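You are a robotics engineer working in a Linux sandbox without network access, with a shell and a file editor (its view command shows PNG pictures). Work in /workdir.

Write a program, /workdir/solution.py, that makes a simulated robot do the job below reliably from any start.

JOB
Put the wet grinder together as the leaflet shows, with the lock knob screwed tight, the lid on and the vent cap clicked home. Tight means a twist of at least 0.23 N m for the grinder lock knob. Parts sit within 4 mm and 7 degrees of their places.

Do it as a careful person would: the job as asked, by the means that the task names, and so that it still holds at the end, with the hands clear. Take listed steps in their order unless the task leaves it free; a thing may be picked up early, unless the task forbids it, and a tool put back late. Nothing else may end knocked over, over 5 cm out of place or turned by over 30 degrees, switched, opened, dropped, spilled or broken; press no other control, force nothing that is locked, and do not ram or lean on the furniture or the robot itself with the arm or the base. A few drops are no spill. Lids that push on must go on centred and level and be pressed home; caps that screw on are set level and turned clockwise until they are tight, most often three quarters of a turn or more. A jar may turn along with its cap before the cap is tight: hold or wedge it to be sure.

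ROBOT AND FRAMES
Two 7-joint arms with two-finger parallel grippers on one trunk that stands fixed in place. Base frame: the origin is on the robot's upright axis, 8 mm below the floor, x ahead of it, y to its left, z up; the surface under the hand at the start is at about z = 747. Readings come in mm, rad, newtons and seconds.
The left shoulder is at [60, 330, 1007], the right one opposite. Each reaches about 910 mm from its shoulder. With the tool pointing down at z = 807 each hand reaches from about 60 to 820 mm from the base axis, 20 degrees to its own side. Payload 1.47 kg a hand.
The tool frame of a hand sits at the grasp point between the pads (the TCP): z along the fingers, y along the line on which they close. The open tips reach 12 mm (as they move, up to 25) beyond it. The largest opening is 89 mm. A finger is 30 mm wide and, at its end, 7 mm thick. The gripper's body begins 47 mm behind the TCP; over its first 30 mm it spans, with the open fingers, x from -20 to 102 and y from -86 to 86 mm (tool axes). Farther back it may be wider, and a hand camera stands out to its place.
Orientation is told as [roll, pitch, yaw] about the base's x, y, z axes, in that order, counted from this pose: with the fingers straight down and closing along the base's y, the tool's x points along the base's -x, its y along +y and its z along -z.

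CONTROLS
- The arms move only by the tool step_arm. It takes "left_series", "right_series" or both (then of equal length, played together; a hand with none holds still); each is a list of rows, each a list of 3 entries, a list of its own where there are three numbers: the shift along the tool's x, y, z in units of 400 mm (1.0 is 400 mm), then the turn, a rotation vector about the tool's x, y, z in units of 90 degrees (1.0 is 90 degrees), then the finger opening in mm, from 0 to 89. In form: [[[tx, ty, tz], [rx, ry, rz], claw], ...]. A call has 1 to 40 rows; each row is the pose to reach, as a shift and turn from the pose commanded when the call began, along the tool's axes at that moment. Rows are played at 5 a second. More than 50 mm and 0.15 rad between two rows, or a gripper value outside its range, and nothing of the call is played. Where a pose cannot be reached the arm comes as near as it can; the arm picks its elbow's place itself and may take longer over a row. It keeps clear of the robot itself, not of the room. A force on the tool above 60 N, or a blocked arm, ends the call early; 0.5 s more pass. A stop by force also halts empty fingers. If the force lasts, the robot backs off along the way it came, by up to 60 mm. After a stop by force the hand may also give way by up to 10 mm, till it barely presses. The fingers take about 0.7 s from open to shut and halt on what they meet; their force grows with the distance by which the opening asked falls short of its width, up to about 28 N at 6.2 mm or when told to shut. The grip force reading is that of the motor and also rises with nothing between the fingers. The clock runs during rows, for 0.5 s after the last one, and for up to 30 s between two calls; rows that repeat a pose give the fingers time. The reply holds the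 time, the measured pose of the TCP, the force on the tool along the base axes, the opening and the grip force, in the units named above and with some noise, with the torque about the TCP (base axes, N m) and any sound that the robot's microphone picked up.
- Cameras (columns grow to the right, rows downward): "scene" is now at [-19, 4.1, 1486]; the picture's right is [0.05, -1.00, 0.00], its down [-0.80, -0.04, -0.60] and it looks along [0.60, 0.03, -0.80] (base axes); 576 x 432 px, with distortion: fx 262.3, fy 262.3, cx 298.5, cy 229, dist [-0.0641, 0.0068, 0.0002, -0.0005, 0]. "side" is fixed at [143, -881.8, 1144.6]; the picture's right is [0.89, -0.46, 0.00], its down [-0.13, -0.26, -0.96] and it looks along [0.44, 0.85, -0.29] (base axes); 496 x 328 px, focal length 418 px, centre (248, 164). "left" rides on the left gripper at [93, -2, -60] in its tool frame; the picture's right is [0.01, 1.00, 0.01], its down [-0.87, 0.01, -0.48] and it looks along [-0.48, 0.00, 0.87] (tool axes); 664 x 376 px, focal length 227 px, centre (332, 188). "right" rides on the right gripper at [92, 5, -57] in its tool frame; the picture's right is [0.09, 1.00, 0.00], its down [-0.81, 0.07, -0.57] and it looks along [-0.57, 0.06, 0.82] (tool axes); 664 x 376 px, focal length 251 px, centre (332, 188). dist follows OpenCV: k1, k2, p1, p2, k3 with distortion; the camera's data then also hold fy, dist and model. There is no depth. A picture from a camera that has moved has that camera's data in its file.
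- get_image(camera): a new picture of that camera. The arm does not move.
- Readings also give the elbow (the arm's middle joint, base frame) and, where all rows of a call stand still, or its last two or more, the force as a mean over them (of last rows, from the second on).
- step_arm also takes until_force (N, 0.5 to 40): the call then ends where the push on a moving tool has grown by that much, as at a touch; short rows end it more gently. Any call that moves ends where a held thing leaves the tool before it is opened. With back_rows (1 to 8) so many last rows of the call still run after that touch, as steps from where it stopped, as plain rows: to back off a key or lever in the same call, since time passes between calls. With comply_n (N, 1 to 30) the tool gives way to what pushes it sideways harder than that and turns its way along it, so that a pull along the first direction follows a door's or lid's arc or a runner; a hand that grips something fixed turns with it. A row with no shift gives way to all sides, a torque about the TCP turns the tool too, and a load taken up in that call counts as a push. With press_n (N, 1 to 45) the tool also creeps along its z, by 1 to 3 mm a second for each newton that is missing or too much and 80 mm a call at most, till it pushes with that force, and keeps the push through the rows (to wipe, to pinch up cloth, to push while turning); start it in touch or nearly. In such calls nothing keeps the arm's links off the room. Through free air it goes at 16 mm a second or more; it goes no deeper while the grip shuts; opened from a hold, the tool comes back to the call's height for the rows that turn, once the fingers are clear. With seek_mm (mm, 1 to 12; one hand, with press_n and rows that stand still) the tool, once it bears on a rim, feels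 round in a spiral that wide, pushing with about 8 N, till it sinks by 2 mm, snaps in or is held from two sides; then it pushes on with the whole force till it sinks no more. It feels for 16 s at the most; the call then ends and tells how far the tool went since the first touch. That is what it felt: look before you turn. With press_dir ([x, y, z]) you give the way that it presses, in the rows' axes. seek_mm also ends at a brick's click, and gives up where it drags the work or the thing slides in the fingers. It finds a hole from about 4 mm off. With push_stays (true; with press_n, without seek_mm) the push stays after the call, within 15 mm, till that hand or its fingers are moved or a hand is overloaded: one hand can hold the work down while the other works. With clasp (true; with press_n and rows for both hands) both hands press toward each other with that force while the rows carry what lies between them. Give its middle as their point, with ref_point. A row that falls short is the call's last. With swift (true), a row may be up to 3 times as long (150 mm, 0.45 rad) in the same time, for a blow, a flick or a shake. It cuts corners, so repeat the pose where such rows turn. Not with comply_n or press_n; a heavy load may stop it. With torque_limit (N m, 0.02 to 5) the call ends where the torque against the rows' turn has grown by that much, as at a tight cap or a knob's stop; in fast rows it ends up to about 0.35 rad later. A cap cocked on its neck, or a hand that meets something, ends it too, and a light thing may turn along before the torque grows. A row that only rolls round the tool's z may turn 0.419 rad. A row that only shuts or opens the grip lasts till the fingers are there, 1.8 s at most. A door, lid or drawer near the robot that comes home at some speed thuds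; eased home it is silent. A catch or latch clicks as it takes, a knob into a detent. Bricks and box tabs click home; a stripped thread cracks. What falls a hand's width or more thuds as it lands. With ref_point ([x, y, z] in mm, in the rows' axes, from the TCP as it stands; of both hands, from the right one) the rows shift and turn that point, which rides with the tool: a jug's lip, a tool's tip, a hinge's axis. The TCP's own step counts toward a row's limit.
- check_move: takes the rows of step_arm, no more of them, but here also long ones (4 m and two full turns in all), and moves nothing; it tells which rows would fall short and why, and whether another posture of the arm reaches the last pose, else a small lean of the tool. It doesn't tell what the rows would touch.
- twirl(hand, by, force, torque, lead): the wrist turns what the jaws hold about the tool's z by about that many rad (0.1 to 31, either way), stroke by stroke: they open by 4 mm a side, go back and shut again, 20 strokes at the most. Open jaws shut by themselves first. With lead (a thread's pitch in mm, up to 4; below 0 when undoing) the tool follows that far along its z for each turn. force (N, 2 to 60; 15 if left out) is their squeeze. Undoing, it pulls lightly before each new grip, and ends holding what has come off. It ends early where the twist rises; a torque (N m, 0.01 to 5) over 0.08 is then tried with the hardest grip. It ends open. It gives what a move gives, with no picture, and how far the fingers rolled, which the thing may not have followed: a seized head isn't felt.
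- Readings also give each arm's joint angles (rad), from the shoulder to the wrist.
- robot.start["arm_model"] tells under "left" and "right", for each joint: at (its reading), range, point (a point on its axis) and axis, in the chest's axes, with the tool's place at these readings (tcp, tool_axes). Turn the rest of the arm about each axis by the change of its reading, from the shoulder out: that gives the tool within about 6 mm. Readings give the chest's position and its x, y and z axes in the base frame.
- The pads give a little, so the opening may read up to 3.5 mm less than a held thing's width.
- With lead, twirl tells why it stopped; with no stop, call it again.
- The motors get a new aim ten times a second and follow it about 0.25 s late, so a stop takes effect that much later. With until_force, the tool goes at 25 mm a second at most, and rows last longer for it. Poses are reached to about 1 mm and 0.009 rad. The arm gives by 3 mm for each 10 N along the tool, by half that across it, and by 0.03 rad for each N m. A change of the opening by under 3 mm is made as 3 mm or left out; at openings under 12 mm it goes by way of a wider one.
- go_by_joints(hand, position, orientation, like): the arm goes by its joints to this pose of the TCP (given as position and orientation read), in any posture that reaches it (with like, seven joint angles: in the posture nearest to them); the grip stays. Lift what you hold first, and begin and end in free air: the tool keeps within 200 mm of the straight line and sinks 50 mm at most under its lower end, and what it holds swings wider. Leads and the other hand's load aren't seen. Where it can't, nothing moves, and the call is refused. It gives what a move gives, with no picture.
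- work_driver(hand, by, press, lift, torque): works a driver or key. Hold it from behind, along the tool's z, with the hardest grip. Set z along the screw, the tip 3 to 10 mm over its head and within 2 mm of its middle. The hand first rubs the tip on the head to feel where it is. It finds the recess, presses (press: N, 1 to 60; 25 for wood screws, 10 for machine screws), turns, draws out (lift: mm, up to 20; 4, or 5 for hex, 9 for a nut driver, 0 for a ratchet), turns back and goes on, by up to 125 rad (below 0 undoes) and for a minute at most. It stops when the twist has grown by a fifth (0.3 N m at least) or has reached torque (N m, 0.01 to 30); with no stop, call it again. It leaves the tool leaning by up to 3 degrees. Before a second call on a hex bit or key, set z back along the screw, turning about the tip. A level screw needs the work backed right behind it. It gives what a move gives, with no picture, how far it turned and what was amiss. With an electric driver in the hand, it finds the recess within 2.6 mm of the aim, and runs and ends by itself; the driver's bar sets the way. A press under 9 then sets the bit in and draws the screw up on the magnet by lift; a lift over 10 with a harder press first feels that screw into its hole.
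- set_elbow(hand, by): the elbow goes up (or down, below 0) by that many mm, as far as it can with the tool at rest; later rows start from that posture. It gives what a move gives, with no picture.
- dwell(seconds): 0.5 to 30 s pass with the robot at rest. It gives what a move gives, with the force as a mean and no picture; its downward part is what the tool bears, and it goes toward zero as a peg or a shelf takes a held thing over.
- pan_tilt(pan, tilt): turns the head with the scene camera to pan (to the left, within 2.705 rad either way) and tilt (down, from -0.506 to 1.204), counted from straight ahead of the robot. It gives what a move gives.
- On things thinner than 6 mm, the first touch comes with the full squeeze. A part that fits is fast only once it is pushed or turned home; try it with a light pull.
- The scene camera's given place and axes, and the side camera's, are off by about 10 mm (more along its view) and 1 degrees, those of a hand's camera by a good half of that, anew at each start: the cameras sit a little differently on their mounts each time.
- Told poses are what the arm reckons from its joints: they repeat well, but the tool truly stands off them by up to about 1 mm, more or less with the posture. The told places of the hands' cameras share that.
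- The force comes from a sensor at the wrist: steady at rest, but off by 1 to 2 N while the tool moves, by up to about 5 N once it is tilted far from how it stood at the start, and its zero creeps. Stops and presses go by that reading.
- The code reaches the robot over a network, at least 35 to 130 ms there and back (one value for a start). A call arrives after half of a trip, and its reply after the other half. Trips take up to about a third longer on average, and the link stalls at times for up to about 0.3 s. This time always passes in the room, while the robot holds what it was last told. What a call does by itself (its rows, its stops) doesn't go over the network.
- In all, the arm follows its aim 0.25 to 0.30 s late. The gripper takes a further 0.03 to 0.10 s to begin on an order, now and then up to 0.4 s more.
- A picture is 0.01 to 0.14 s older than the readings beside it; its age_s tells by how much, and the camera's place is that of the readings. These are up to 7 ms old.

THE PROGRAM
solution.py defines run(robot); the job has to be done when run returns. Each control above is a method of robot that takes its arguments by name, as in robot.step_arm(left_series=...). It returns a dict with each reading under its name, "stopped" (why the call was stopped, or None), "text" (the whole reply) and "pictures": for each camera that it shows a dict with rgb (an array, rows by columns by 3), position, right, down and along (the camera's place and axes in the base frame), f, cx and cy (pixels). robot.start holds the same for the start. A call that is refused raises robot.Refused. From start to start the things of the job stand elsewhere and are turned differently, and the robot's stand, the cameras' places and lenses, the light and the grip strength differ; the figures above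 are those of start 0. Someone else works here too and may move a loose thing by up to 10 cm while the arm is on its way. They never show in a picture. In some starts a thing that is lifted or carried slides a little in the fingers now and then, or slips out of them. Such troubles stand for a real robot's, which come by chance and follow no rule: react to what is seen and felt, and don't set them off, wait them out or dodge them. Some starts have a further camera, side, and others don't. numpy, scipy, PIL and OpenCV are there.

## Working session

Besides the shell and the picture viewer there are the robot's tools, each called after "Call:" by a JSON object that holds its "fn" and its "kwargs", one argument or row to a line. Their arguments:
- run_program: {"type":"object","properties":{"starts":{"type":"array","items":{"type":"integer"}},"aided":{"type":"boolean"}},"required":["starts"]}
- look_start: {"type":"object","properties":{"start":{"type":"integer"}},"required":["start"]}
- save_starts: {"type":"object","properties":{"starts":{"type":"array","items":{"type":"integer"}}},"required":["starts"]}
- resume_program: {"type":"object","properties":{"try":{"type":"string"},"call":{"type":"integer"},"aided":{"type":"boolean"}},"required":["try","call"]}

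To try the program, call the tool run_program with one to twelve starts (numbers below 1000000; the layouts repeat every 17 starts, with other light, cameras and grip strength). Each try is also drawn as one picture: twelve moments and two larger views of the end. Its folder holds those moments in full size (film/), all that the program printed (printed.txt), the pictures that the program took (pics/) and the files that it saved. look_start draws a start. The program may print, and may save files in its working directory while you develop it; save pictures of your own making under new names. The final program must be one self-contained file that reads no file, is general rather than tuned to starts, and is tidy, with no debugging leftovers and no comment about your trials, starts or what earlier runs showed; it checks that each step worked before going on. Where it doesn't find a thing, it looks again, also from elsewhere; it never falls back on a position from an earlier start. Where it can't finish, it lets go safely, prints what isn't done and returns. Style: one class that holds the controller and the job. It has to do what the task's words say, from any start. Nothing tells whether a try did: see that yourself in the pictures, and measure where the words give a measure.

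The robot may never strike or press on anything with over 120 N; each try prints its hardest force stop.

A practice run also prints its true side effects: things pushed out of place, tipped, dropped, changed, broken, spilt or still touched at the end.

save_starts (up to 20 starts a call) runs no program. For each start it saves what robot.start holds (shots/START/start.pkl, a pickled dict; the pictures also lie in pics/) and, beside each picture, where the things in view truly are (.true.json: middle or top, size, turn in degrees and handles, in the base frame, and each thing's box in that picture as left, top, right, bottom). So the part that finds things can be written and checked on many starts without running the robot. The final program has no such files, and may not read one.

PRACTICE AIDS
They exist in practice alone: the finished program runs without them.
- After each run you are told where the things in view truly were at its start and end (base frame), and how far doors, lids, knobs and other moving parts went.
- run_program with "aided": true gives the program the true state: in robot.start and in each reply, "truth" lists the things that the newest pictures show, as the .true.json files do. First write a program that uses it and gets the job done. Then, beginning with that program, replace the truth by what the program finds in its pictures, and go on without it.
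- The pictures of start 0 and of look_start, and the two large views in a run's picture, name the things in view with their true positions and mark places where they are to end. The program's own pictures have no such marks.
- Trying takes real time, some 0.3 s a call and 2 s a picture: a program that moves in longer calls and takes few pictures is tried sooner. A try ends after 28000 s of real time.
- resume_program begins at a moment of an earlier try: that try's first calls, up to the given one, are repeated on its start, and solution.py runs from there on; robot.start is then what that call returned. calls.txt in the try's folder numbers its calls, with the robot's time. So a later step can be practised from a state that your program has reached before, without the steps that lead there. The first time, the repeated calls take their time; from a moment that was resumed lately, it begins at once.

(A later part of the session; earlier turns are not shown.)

Call:
{"fn": "run_program", "kwargs": {
  "starts": [1,5,7,8,12,15,4,16,3,13,6,11],
  "aided": true
}}

```text
start 1: the program ran to its end; ended at 1342 s after 865 calls; force stops 0; side effects: none; picture: runs/028_start1/film.png
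truly, at the start (base frame, mm): blue shaft seal middle [458.0, 40.0, 754.0], turned 105.0 degrees; black drive coupling middle [633.0, 196.0, 760.0], turned 118.0 degrees; steel grinder drum middle [807.0, 283.0, 799.0], turned 121.0 degrees; red thrust bush middle [542.0, 338.0, 757.0], turned 169.0 degrees; white stone holder middle [513.0, 245.0, 779.0], turned -131.0 degrees; roller stone middle [592.0, 102.0, 783.0], turned -4.0 degrees; blue batter wiper middle [592.0, -119.0, 784.0], turned 165.0 degrees; roller stone middle [586.0, -3.0, 783.0], turned 177.0 degrees; blue batter wiper middle [581.0, -159.0, 784.0], turned 176.0 degrees; yellow keeper disc middle [600.0, -222.0, 756.0], turned -156.0 degrees; pressure spring middle [582.0, -434.0, 762.0], turned -139.0 degrees; brass spring collar middle [476.0, -337.0, 756.0], turned 133.0 degrees; clear grinder lid middle [733.0, -356.0, 774.0], turned -99.0 degrees; grinder lock knob middle [513.0, -470.0, 752.0], turned -2.0 degrees; white vent cap middle [574.0, -320.0, 759.0], turned -143.0 degrees; wet grinder base middle [748.0, -68.0, 865.0], turned -93.0 degrees
truly, at the end (base frame, mm): blue shaft seal middle [751.0, -19.0, 811.0], turned -120.0 degrees; black drive coupling middle [751.0, -19.0, 825.0], turned 131.0 degrees; steel grinder drum middle [751.0, -19.0, 882.0], turned 41.0 degrees; red thrust bush middle [751.0, -19.0, 859.0], turned -148.0 degrees; white stone holder middle [751.0, -19.0, 894.0], turned 81.0 degrees; roller stone middle [746.0, -67.0, 886.0], turned -4.0 degrees; blue batter wiper middle [801.0, -27.0, 890.0], turned -9.0 degrees; roller stone middle [758.0, 27.0, 886.0], turned 172.0 degrees; blue batter wiper middle [701.0, -12.0, 890.0], turned 171.0 degrees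; yellow keeper disc middle [751.0, -19.0, 927.0], turned 120.0 degrees; pressure spring middle [752.0, -18.0, 944.0], turned -147.0 degrees; brass spring collar middle [751.0, -19.0, 960.0], turned -117.0 degrees; clear grinder lid middle [751.0, -18.0, 945.0], turned -104.0 degrees; grinder lock knob middle [751.0, -19.0, 978.0], turned 155.0 degrees; white vent cap middle [743.0, -171.0, 894.0], turned -87.0 degrees
Trying again: the vent is not where it was.
The grinder is put together.

start 5: the program ran to its end; ended at 1155 s after 710 calls; force stops 0; side effects: none; picture: runs/028_start5/film.png
truly, at the start (base frame, mm): blue shaft seal middle [362.0, 140.0, 752.0], turned 52.0 degrees; black drive coupling middle [472.0, 307.0, 766.0], turned -7.0 degrees; steel grinder drum middle [679.0, 235.0, 804.0], turned -94.0 degrees; red thrust bush middle [481.0, 219.0, 764.0], turned 94.0 degrees; white stone holder middle [508.0, 152.0, 785.0], turned 14.0 degrees; roller stone middle [515.0, 77.0, 789.0], turned 10.0 degrees; blue batter wiper middle [554.0, -122.0, 790.0], turned -166.0 degrees; roller stone middle [533.0, -20.0, 789.0], turned -169.0 degrees; blue batter wiper middle [561.0, -149.0, 790.0], turned -170.0 degrees; yellow keeper disc middle [600.0, -243.0, 763.0], turned 62.0 degrees; pressure spring middle [522.0, -277.0, 768.0], turned 48.0 degrees; brass spring collar middle [523.0, -404.0, 763.0], turned 164.0 degrees; clear grinder lid middle [749.0, -342.0, 780.0], turned 66.0 degrees; grinder lock knob middle [578.0, -350.0, 770.0], turned -150.0 degrees; white vent cap middle [636.0, -455.0, 754.0], turned -39.0 degrees; green work board middle [617.0, -43.0, 759.0], turned -80.0 degrees
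truly, at the end (base frame, mm): blue shaft seal middle [691.0, 8.0, 816.0], turned 40.0 degrees; black drive coupling middle [691.0, 8.0, 830.0], turned 21.0 degrees; steel grinder drum middle [691.0, 9.0, 885.0], turned -52.0 degrees; red thrust bush middle [691.0, 9.0, 863.0], turned 144.0 degrees; white stone holder middle [691.0, 8.0, 896.0], turned 95.0 degrees; roller stone middle [697.0, -38.0, 889.0], turned 9.0 degrees; blue batter wiper middle [642.0, 3.0, 892.0], turned -175.0 degrees; roller stone middle [686.0, 54.0, 889.0], turned -172.0 degrees; blue batter wiper middle [740.0, 12.0, 892.0], turned 5.0 degrees; yellow keeper disc middle [692.0, 8.0, 929.0], turned -23.0 degrees; pressure spring middle [692.0, 7.0, 944.0], turned 83.0 degrees; brass spring collar middle [691.0, 8.0, 960.0], turned -104.0 degrees; clear grinder lid middle [691.0, 9.0, 946.0], turned 122.0 degrees; grinder lock knob middle [691.0, 8.0, 978.0], turned 166.0 degrees; white vent cap middle [716.0, -137.0, 897.0], turned 29.0 degrees
Trying again: the spring is not where it was.
The grinder is put together.

start 7: the program ran to its end; ended at 688 s after 378 calls; force stops 0; side effects: none; picture: runs/028_start7/film.png
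truly, at the start (base frame, mm): blue shaft seal middle [526.0, 200.0, 761.0], turned 13.0 degrees; black drive coupling middle [479.0, 282.0, 759.0], turned -66.0 degrees; steel grinder drum middle [727.0, 158.0, 804.0], turned 74.0 degrees; red thrust bush middle [389.0, 224.0, 761.0], turned 124.0 degrees; white stone holder middle [511.0, 73.0, 784.0], turned 84.0 degrees; roller stone middle [463.0, 6.0, 788.0], turned -11.0 degrees; blue batter wiper middle [432.0, -182.0, 789.0], turned 169.0 degrees; roller stone middle [441.0, -103.0, 788.0], turned 169.0 degrees; blue batter wiper middle [423.0, -216.0, 789.0], turned 160.0 degrees; yellow keeper disc middle [316.0, -243.0, 761.0], turned 107.0 degrees; pressure spring middle [303.0, -342.0, 766.0], turned 54.0 degrees; brass spring collar middle [302.0, -507.0, 761.0], turned 108.0 degrees; clear grinder lid middle [565.0, -457.0, 778.0], turned -171.0 degrees; grinder lock knob middle [312.0, -409.0, 768.0], turned 93.0 degrees; white vent cap middle [427.0, -335.0, 763.0], turned -60.0 degrees; green work board middle [517.0, -149.0, 756.0], turned -101.0 degrees
truly, at the end (base frame, mm): blue shaft seal middle [607.0, -127.0, 815.0], turned 36.0 degrees; black drive coupling middle [607.0, -127.0, 830.0], turned 140.0 degrees; steel grinder drum middle [607.0, -127.0, 888.0], turned 108.0 degrees; red thrust bush middle [608.0, -126.0, 865.0], turned 166.0 degrees; white stone holder middle [607.0, -126.0, 900.0], turned 78.0 degrees; roller stone middle [597.0, -174.0, 891.0], turned -12.0 degrees; blue batter wiper middle [432.0, -179.0, 789.0], turned 169.0 degrees; roller stone middle [618.0, -78.0, 891.0], turned 168.0 degrees; blue batter wiper middle [428.0, -204.0, 785.0], turned 169.0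 degrees; yellow keeper disc middle [316.0, -244.0, 761.0], turned 107.0 degrees; pressure spring middle [303.0, -342.0, 766.0], turned 54.0 degrees; brass spring collar middle [302.0, -507.0, 761.0], turned 108.0 degrees; clear grinder lid middle [565.0, -457.0, 778.0], turned -171.0 degrees; grinder lock knob middle [312.0, -409.0, 768.0], turned 93.0 degrees; white vent cap middle [427.0, -335.0, 763.0], turned -60.0 degrees; green checked napkin middle [458.0, -753.0, 761.0], its own corners [[561.0, -799.0, 744.0], [560.0, -697.0, 744.0], [371.0, -726.0, 744.0], [453.0, -870.0, 747.0]], 29% lying open
Trying again: the coupling is not where it was.
Trying again: the drum slipped out of the fingers.
Trying again: the wiper does not stay in one place.
Trying again: no hold takes the wiper to its place.
Trying again: no hold takes the wiper to its place.
Stopped because DEV STOP. Not done: wiper, wiper, keeper, spring, collar, knob, vent, lid.

start 8: the program ran to its end; ended at 1190 s after 709 calls; force stops 0; side effects: none; picture: runs/028_start8/film.png
truly, at the start (base frame, mm): blue shaft seal middle [472.0, 290.0, 751.0], turned -126.0 degrees; black drive coupling middle [560.0, 437.0, 742.0], turned -31.0 degrees; steel grinder drum middle [757.0, 333.0, 794.0], turned 48.0 degrees; red thrust bush middle [457.0, 412.0, 751.0], turned 157.0 degrees; white stone holder middle [416.0, 241.0, 774.0], turned -171.0 degrees; roller stone middle [505.0, 158.0, 778.0], turned -7.0 degrees; blue batter wiper middle [494.0, -20.0, 778.0], turned 171.0 degrees; roller stone middle [492.0, 74.0, 778.0], turned -179.0 degrees; blue batter wiper middle [480.0, -82.0, 779.0], turned 173.0 degrees; yellow keeper disc middle [355.0, -324.0,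 751.0], turned 110.0 degrees; pressure spring middle [359.0, -123.0, 756.0], turned 0.0 degrees; brass spring collar middle [350.0, -241.0, 751.0], turned -3.0 degrees; clear grinder lid middle [625.0, -315.0, 768.0], turned 137.0 degrees; grinder lock knob middle [456.0, -262.0, 758.0], turned 124.0 degrees; white vent cap middle [467.0, -382.0, 753.0], turned 155.0 degrees; green work board middle [570.0, 6.0, 746.0], turned -97.0 degrees
truly, at the end (base frame, mm): blue shaft seal middle [659.0, 35.0, 806.0], turned -83.0 degrees; black drive coupling middle [659.0, 35.0, 821.0], turned 128.0 degrees; steel grinder drum middle [659.0, 34.0, 878.0], turned -19.0 degrees; red thrust bush middle [659.0, 35.0, 855.0], turned -79.0 degrees; white stone holder middle [659.0, 35.0, 890.0], turned 79.0 degrees; roller stone middle [666.0, 83.0, 882.0], turned 174.0 degrees; blue batter wiper middle [608.0, 45.0, 886.0], turned 169.0 degrees; roller stone middle [651.0, -13.0, 882.0], turned -8.0 degrees; blue batter wiper middle [709.0, 25.0, 886.0], turned -11.0 degrees; yellow keeper disc middle [659.0, 35.0, 924.0], turned -23.0 degrees; pressure spring middle [659.0, 35.0, 941.0], turned -103.0 degrees; brass spring collar middle [658.0, 35.0, 957.0], turned -108.0 degrees; clear grinder lid middle [658.0, 33.0, 942.0], turned 124.0 degrees; grinder lock knob middle [659.0, 35.0, 975.0], turned 110.0 degrees; white vent cap middle [639.0, -118.0, 891.0], turned -135.0 degrees; green checked napkin middle [552.0, -601.0, 751.0], its own corners [[657.0, -640.0, 734.0], [650.0, -538.0, 734.0], [463.0, -580.0, 734.0], [555.0, -717.0, 736.0]], 29% lying open
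The grinder is put together.

start 12: the program ran to its end; ended at 1134 s after 684 calls; force stops 0; side effects: none; picture: runs/028_start12/film.png
truly, at the start (base frame, mm): blue shaft seal middle [443.0, 231.0, 748.0], turned -118.0 degrees; black drive coupling middle [298.0, 352.0, 751.0], turned -101.0 degrees; steel grinder drum middle [593.0, 277.0, 790.0], turned 21.0 degrees; red thrust bush middle [416.0, 438.0, 736.0], turned -11.0 degrees; white stone holder middle [299.0, 53.0, 770.0], turned -4.0 degrees; roller stone middle [407.0, 145.0, 774.0], turned 6.0 degrees; blue batter wiper middle [433.0, -40.0, 775.0], turned -174.0 degrees; roller stone middle [417.0, 53.0, 774.0], turned -174.0 degrees; blue batter wiper middle [438.0, -88.0, 775.0], turned -174.0 degrees; yellow keeper disc middle [374.0, -170.0, 748.0], turned -95.0 degrees; pressure spring middle [346.0, -255.0, 753.0], turned 135.0 degrees; brass spring collar middle [369.0, -326.0, 748.0], turned 11.0 degrees; clear grinder lid middle [630.0, -351.0, 765.0], turned -123.0 degrees; grinder lock knob middle [447.0, -401.0, 743.0], turned 161.0 degrees; white vent cap middle [472.0, -260.0, 750.0], turned -101.0 degrees; wet grinder base middle [586.0, 15.0, 855.0], turned -84.0 degrees
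truly, at the end (base frame, mm): black drive coupling middle [581.0, 63.0, 816.0], turned -131.0 degrees; steel grinder drum middle [582.0, 63.0, 872.0], turned 20.0 degrees; red thrust bush middle [582.0, 63.0, 849.0], turned 102.0 degrees; white stone holder middle [582.0, 63.0, 883.0], turned -85.0 degrees; roller stone middle [588.0, 15.0, 876.0], turned 8.0 degrees; blue batter wiper middle [632.0, 67.0, 879.0], turned 5.0 degrees; roller stone middle [578.0, 110.0, 876.0], turned -175.0 degrees; blue batter wiper middle [532.0, 58.0, 879.0], turned -175.0 degrees; yellow keeper disc middle [582.0, 64.0, 917.0], turned 137.0 degrees; pressure spring middle [582.0, 64.0, 933.0], turned 35.0 degrees; brass spring collar middle [582.0, 63.0, 949.0], turned 149.0 degrees; clear grinder lid middle [582.0, 63.0, 934.0], turned -23.0 degrees; grinder lock knob middle [581.0, 63.0, 967.0], turned 19.0 degrees; white vent cap middle [597.0, -86.0, 884.0], turned -51.0 degrees
The grinder is put together.

start 15: the program ran to its end; ended at 834 s after 398 calls; force stops 0; side effects: none; picture: runs/028_start15/film.png
truly, at the start (base frame, mm): blue shaft seal middle [521.0, 341.0, 750.0], turned 158.0 degrees; black drive coupling middle [511.0, 200.0, 752.0], turned 130.0 degrees; steel grinder drum middle [772.0, 288.0, 790.0], turned 80.0 degrees; red thrust bush middle [453.0, 145.0, 750.0], turned -162.0 degrees; white stone holder middle [447.0, 62.0, 771.0], turned 152.0 degrees; roller stone middle [561.0, 112.0, 775.0], turned -7.0 degrees; blue batter wiper middle [539.0, -83.0, 776.0], turned 180.0 degrees; roller stone middle [549.0, 22.0, 775.0], turned 173.0 degrees; blue batter wiper middle [537.0, -143.0, 776.0], turned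 159.0 degrees; yellow keeper disc middle [409.0, -323.0, 749.0], turned -6.0 degrees; pressure spring middle [686.0, -248.0, 754.0], turned 11.0 degrees; brass spring collar middle [639.0, -221.0, 749.0], turned 89.0 degrees; clear grinder lid middle [653.0, -410.0, 766.0], turned -108.0 degrees; grinder lock knob middle [491.0, -287.0, 756.0], turned -162.0 degrees; white vent cap middle [486.0, -195.0, 751.0], turned -79.0 degrees
truly, at the end (base frame, mm): blue shaft seal middle [708.0, -5.0, 802.0], turned -62.0 degrees; black drive coupling middle [708.0, -5.0, 816.0], turned -54.0 degrees; steel grinder drum middle [708.0, -4.0, 871.0], turned 163.0 degrees; red thrust bush middle [708.0, -4.0, 849.0], turned -47.0 degrees; white stone holder middle [708.0, -5.0, 882.0], turned 83.0 degrees; roller stone middle [703.0, -52.0, 874.0], turned -7.0 degrees; blue batter wiper middle [542.0, -113.0, 760.0], turned 175.0 degrees; roller stone middle [714.0, 40.0, 874.0], turned 173.0 degrees; blue batter wiper middle [757.0, -10.0, 878.0], turned -7.0 degrees; yellow keeper disc middle [410.0, -323.0, 749.0], turned -6.0 degrees; pressure spring middle [686.0, -248.0, 754.0], turned 11.0 degrees; brass spring collar middle [639.0, -221.0, 749.0], turned 89.0 degrees; clear grinder lid middle [653.0, -410.0, 766.0], turned -108.0 degrees; grinder lock knob middle [491.0, -287.0, 756.0], turned -162.0 degrees; white vent cap middle [484.0, -197.0, 751.0], turned -78.0 degrees
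Trying again: the fingers missed the wiper.
Trying again: no hold takes the wiper to its place.
Trying again: no hold takes the wiper to its place.
Trying again: no hold takes the wiper to its place.
Trying again: no hold takes the wiper to its place.
Stopped because DEV STOP. Not done: wiper, keeper, spring, collar, knob, vent, lid.

start 4: the program ran to its end; ended at 1072 s after 640 calls; force stops 0; side effects: none; picture: runs/028_start4/film.png
truly, at the start (base frame, mm): blue shaft seal middle [401.0, 243.0, 748.0], turned 163.0 degrees; black drive coupling middle [373.0, 361.0, 740.0], turned -125.0 degrees; steel grinder drum middle [594.0, 335.0, 788.0], turned -173.0 degrees; red thrust bush middle [290.0, 321.0, 737.0], turned -176.0 degrees; white stone holder middle [321.0, 233.0, 770.0], turned -12.0 degrees; roller stone middle [450.0, 102.0, 773.0], turned 5.0 degrees; blue batter wiper middle [462.0, -62.0, 774.0], turned -165.0 degrees; roller stone middle [458.0, 12.0, 773.0], turned -175.0 degrees; blue batter wiper middle [473.0, -109.0, 774.0], turned -167.0 degrees; yellow keeper disc middle [510.0, -277.0, 748.0], turned 172.0 degrees; pressure spring middle [402.0, -348.0, 753.0], turned -123.0 degrees; brass spring collar middle [408.0, -414.0, 748.0], turned -87.0 degrees; clear grinder lid middle [681.0, -276.0, 764.0], turned -5.0 degrees; grinder lock knob middle [391.0, -180.0, 755.0], turned 3.0 degrees; white vent cap middle [551.0, -387.0, 750.0], turned -172.0 degrees; green work board middle [541.0, -25.0, 743.0], turned -85.0 degrees
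truly, at the end (base frame, mm): blue shaft seal middle [618.0, 20.0, 800.0], turned 166.0 degrees; black drive coupling middle [617.0, 19.0, 814.0], turned -129.0 degrees; steel grinder drum middle [618.0, 19.0, 868.0], turned -40.0 degrees; red thrust bush middle [619.0, 20.0, 846.0], turned 42.0 degrees; white stone holder middle [618.0, 19.0, 879.0], turned -87.0 degrees; roller stone middle [622.0, -27.0, 872.0], turned 8.0 degrees; blue batter wiper middle [667.0, 21.0, 875.0], turned 3.0 degrees; roller stone middle [615.0, 65.0, 872.0], turned -175.0 degrees; blue batter wiper middle [570.0, 17.0, 875.0], turned -177.0 degrees; yellow keeper disc middle [618.0, 20.0, 912.0], turned 70.0 degrees; pressure spring middle [618.0, 20.0, 927.0], turned 16.0 degrees; brass spring collar middle [618.0, 20.0, 942.0], turned 49.0 degrees; clear grinder lid middle [619.0, 19.0, 928.0], turned -14.0 degrees; grinder lock knob middle [618.0, 19.0, 960.0], turned -104.0 degrees; white vent cap middle [631.0, -126.0, 880.0], turned -151.0 degrees
The grinder is put together.

start 16: the program ran to its end; ended at 1218 s after 721 calls; force stops 0; side effects: none; picture: runs/028_start16/film.png
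truly, at the start (base frame, mm): blue shaft seal middle [549.0, 237.0, 758.0], turned -29.0 degrees; black drive coupling middle [385.0, 394.0, 757.0], turned 163.0 degrees; steel grinder drum middle [669.0, 294.0, 799.0], turned 45.0 degrees; red thrust bush middle [406.0, 279.0, 758.0], turned -42.0 degrees; white stone holder middle [576.0, 475.0, 768.0], turned 90.0 degrees; roller stone middle [498.0, 189.0, 784.0], turned -3.0 degrees; blue batter wiper middle [484.0, -4.0, 784.0], turned 179.0 degrees; roller stone middle [490.0, 105.0, 784.0], turned 175.0 degrees; blue batter wiper middle [484.0, -36.0, 785.0], turned 175.0 degrees; yellow keeper disc middle [492.0, -112.0, 757.0], turned -155.0 degrees; pressure spring middle [609.0, -145.0, 763.0], turned -102.0 degrees; brass spring collar middle [373.0, -186.0, 757.0], turned -26.0 degrees; clear grinder lid middle [608.0, -316.0, 774.0], turned -38.0 degrees; grinder lock knob middle [451.0, -188.0, 764.0], turned 83.0 degrees; white vent cap middle [410.0, -282.0, 760.0], turned 154.0 degrees; green work board middle [567.0, 53.0, 753.0], turned -95.0 degrees
truly, at the end (base frame, mm): blue shaft seal middle [652.0, 84.0, 810.0], turned 175.0 degrees; black drive coupling middle [652.0, 84.0, 825.0], turned 10.0 degrees; steel grinder drum middle [653.0, 84.0, 880.0], turned 38.0 degrees; red thrust bush middle [652.0, 84.0, 858.0], turned -23.0 degrees; white stone holder middle [652.0, 84.0, 892.0], turned 84.0 degrees; roller stone middle [658.0, 131.0, 884.0], turned 172.0 degrees; blue batter wiper middle [603.0, 88.0, 888.0], turned 174.0 degrees; roller stone middle [646.0, 37.0, 884.0], turned -8.0 degrees; blue batter wiper middle [702.0, 79.0, 888.0], turned -6.0 degrees; yellow keeper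 disc middle [653.0, 84.0, 925.0], turned -115.0 degrees; pressure spring middle [653.0, 84.0, 941.0], turned -154.0 degrees; brass spring collar middle [653.0, 84.0, 957.0], turned -110.0 degrees; clear grinder lid middle [652.0, 84.0, 942.0], turned -53.0 degrees; grinder lock knob middle [652.0, 84.0, 974.0], turned 153.0 degrees; white vent cap middle [639.0, -64.0, 892.0], turned 88.0 degrees; green checked napkin middle [573.0, -554.0, 759.0], its own corners [[680.0, -589.0, 741.0], [669.0, -488.0, 741.0], [484.0, -537.0, 741.0], [580.0, -671.0, 744.0]], 29% lying open
Trying again: the seal is not where it was.
The grinder is put together.

start 3: the program ran to its end; ended at 1172 s after 715 calls; force stops 0; side effects: none; picture: runs/028_start3/film.png
truly, at the start (base frame, mm): blue shaft seal middle [425.0, 163.0, 749.0], turned 14.0 degrees; black drive coupling middle [364.0, 333.0, 746.0], turned 163.0 degrees; steel grinder drum middle [709.0, 354.0, 790.0], turned -149.0 degrees; red thrust bush middle [359.0, 173.0, 743.0], turned -179.0 degrees; white stone holder middle [380.0, 108.0, 771.0], turned -56.0 degrees; roller stone middle [497.0, 147.0, 774.0], turned -1.0 degrees; blue batter wiper middle [499.0, -23.0, 775.0], turned 174.0 degrees; roller stone middle [495.0, 56.0, 774.0], turned 178.0 degrees; blue batter wiper middle [497.0, -84.0, 776.0], turned 178.0 degrees; yellow keeper disc middle [490.0, -169.0, 748.0], turned 115.0 degrees; pressure spring middle [409.0, -201.0, 754.0], turned -87.0 degrees; brass spring collar middle [526.0, -356.0, 748.0], turned -98.0 degrees; clear grinder lid middle [676.0, -257.0, 765.0], turned -175.0 degrees; grinder lock knob middle [499.0, -311.0, 755.0], turned -152.0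 degrees; white vent cap middle [411.0, -104.0, 751.0], turned 89.0 degrees; wet grinder base middle [654.0, -3.0, 854.0], turned -92.0 degrees
truly, at the end (base frame, mm): blue shaft seal middle [656.0, 45.0, 801.0], turned -15.0 degrees; black drive coupling middle [656.0, 45.0, 815.0], turned 132.0 degrees; steel grinder drum middle [656.0, 46.0, 870.0], turned -160.0 degrees; red thrust bush middle [656.0, 46.0, 848.0], turned -94.0 degrees; white stone holder middle [655.0, 45.0, 882.0], turned -91.0 degrees; roller stone middle [655.0, 92.0, 874.0], turned -180.0 degrees; blue batter wiper middle [704.0, 44.0, 878.0], turned -1.0 degrees; roller stone middle [653.0, -2.0, 874.0], turned -2.0 degrees; blue batter wiper middle [606.0, 46.0, 878.0], turned 179.0 degrees; yellow keeper disc middle [655.0, 46.0, 915.0], turned 8.0 degrees; pressure spring middle [655.0, 45.0, 930.0], turned 178.0 degrees; brass spring collar middle [655.0, 45.0, 946.0], turned 15.0 degrees; clear grinder lid middle [656.0, 46.0, 931.0], turned 168.0 degrees; grinder lock knob middle [656.0, 45.0, 964.0], turned -47.0 degrees; white vent cap middle [652.0, -103.0, 882.0], turned 40.0 degrees
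The grinder is put together.

start 13: the program ran to its end; ended at 1383 s after 890 calls; force stops 0; side effects: none; picture: runs/028_start13/film.png
truly, at the start (base frame, mm): blue shaft seal middle [380.0, 314.0, 762.0], turned 87.0 degrees; black drive coupling middle [466.0, 263.0, 765.0], turned 68.0 degrees; steel grinder drum middle [611.0, 318.0, 802.0], turned -26.0 degrees; red thrust bush middle [360.0, 95.0, 751.0], turned 55.0 degrees; white stone holder middle [429.0, 414.0, 772.0], turned 178.0 degrees; roller stone middle [495.0, 128.0, 787.0], turned 3.0 degrees; blue batter wiper middle [534.0, -55.0, 787.0], turned -164.0 degrees; roller stone middle [507.0, 57.0, 787.0], turned -171.0 degrees; blue batter wiper middle [538.0, -87.0, 787.0], turned -172.0 degrees; yellow keeper disc middle [545.0, -142.0, 762.0], turned -88.0 degrees; pressure spring middle [443.0, -108.0, 767.0], turned -17.0 degrees; brass spring collar middle [444.0, -316.0, 758.0], turned 10.0 degrees; clear grinder lid middle [728.0, -237.0, 778.0], turned 173.0 degrees; grinder lock knob middle [605.0, -247.0, 768.0], turned -104.0 degrees; white vent cap middle [511.0, -395.0, 753.0], turned -175.0 degrees
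truly, at the end (base frame, mm): blue shaft seal middle [663.0, 76.0, 813.0], turned -142.0 degrees; black drive coupling middle [663.0, 75.0, 826.0], turned -42.0 degrees; steel grinder drum middle [663.0, 75.0, 880.0], turned 83.0 degrees; red thrust bush middle [662.0, 75.0, 859.0], turned 141.0 degrees; white stone holder middle [663.0, 76.0, 891.0], turned -85.0 degrees; roller stone middle [669.0, 32.0, 883.0], turned 10.0 degrees; blue batter wiper middle [710.0, 80.0, 887.0], turned 5.0 degrees; roller stone middle [657.0, 121.0, 884.0], turned -171.0 degrees; blue batter wiper middle [615.0, 73.0, 887.0], turned -175.0 degrees; yellow keeper disc middle [662.0, 76.0, 923.0], turned 170.0 degrees; pressure spring middle [663.0, 76.0, 938.0], turned -102.0 degrees; brass spring collar middle [663.0, 76.0, 953.0], turned -125.0 degrees; clear grinder lid middle [663.0, 74.0, 939.0], turned -125.0 degrees; grinder lock knob middle [663.0, 76.0, 970.0], turned -81.0 degrees; white vent cap middle [686.0, -65.0, 891.0], turned -107.0 degrees
The grinder is put together.

start 6: the program ran to its end; ended at 1095 s after 660 calls; force stops 0; side effects: none; picture: runs/028_start6/film.png
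truly, at the start (base frame, mm): blue shaft seal middle [360.0, 137.0, 751.0], turned 170.0 degrees; black drive coupling middle [419.0, 357.0, 753.0], turned -43.0 degrees; steel grinder drum middle [584.0, 317.0, 791.0], turned -107.0 degrees; red thrust bush middle [327.0, -84.0, 745.0], turned -170.0 degrees; white stone holder middle [444.0, 188.0, 772.0], turned 106.0 degrees; roller stone middle [438.0, 108.0, 776.0], turned 5.0 degrees; blue batter wiper middle [466.0, -34.0, 776.0], turned -175.0 degrees; roller stone middle [449.0, 35.0, 776.0], turned -172.0 degrees; blue batter wiper middle [475.0, -83.0, 776.0], turned -171.0 degrees; yellow keeper disc middle [529.0, -408.0, 739.0], turned 173.0 degrees; pressure spring middle [550.0, -224.0, 755.0], turned 101.0 degrees; brass spring collar middle [558.0, -307.0, 750.0], turned -65.0 degrees; clear grinder lid middle [672.0, -263.0, 767.0], turned -176.0 degrees; grinder lock knob middle [512.0, -297.0, 757.0], turned 104.0 degrees; white vent cap middle [407.0, -325.0, 752.0], turned 144.0 degrees; green work board middle [534.0, 3.0, 746.0], turned -82.0 degrees
truly, at the end (base frame, mm): blue shaft seal middle [608.0, 52.0, 802.0], turned 10.0 degrees; black drive coupling middle [608.0, 52.0, 816.0], turned -67.0 degrees; steel grinder drum middle [609.0, 52.0, 871.0], turned -113.0 degrees; red thrust bush middle [608.0, 52.0, 849.0], turned -119.0 degrees; white stone holder middle [608.0, 52.0, 882.0], turned 93.0 degrees; roller stone middle [612.0, 6.0, 874.0], turned 7.0 degrees; blue batter wiper middle [656.0, 54.0, 878.0], turned 3.0 degrees; roller stone middle [607.0, 98.0, 874.0], turned -178.0 degrees; blue batter wiper middle [559.0, 49.0, 878.0], turned -177.0 degrees; yellow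 keeper disc middle [609.0, 51.0, 914.0], turned -75.0 degrees; pressure spring middle [609.0, 52.0, 929.0], turned 78.0 degrees; brass spring collar middle [608.0, 51.0, 945.0], turned -39.0 degrees; clear grinder lid middle [610.0, 52.0, 931.0], turned 174.0 degrees; grinder lock knob middle [608.0, 52.0, 962.0], turned 129.0 degrees; white vent cap middle [629.0, -92.0, 882.0], turned -101.0 degrees
The grinder is put together.

start 11: the program ran to its end; ended at 1134 s after 688 calls; force stops 0; side effects: none; picture: runs/028_start11/film.png
truly, at the start (base frame, mm): blue shaft seal middle [395.0, 284.0, 752.0], turned 13.0 degrees; black drive coupling middle [384.0, 158.0, 755.0], turned 57.0 degrees; steel grinder drum middle [631.0, 385.0, 793.0], turned 174.0 degrees; red thrust bush middle [353.0, 75.0, 752.0], turned -115.0 degrees; white stone holder middle [474.0, 289.0, 774.0], turned -128.0 degrees; roller stone middle [463.0, 161.0, 777.0], turned 2.0 degrees; blue batter wiper middle [471.0, -2.0, 778.0], turned 179.0 degrees; roller stone middle [466.0, 60.0, 778.0], turned -173.0 degrees; blue batter wiper middle [477.0, -70.0, 779.0], turned -178.0 degrees; yellow keeper disc middle [352.0, -278.0, 749.0], turned 21.0 degrees; pressure spring middle [469.0, -153.0, 757.0], turned -87.0 degrees; brass spring collar middle [415.0, -155.0, 752.0], turned -109.0 degrees; clear grinder lid middle [670.0, -310.0, 768.0], turned -43.0 degrees; grinder lock knob middle [493.0, -185.0, 759.0], turned 103.0 degrees; white vent cap middle [433.0, -345.0, 754.0], turned -3.0 degrees; green work board middle [548.0, 28.0, 747.0], turned -88.0 degrees
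truly, at the end (base frame, mm): blue shaft seal middle [628.0, 69.0, 804.0], turned -28.0 degrees; black drive coupling middle [628.0, 69.0, 818.0], turned -117.0 degrees; steel grinder drum middle [628.0, 70.0, 873.0], turned -29.0 degrees; red thrust bush middle [628.0, 70.0, 851.0], turned 5.0 degrees; white stone holder middle [628.0, 69.0, 884.0], turned -93.0 degrees; roller stone middle [626.0, 23.0, 877.0], turned 179.0 degrees; blue batter wiper middle [677.0, 66.0, 880.0], turned -3.0 degrees; roller stone middle [629.0, 116.0, 877.0], turned 180.0 degrees; blue batter wiper middle [579.0, 72.0, 880.0], turned 177.0 degrees; yellow keeper disc middle [628.0, 70.0, 917.0], turned 152.0 degrees; pressure spring middle [628.0, 70.0, 933.0], turned 178.0 degrees; brass spring collar middle [628.0, 70.0, 948.0], turned 159.0 degrees; clear grinder lid middle [629.0, 69.0, 934.0], turned 22.0 degrees; grinder lock knob middle [628.0, 69.0, 966.0], turned 160.0 degrees; white vent cap middle [633.0, -78.0, 885.0], turned 75.0 degrees
The grinder is put together.
```

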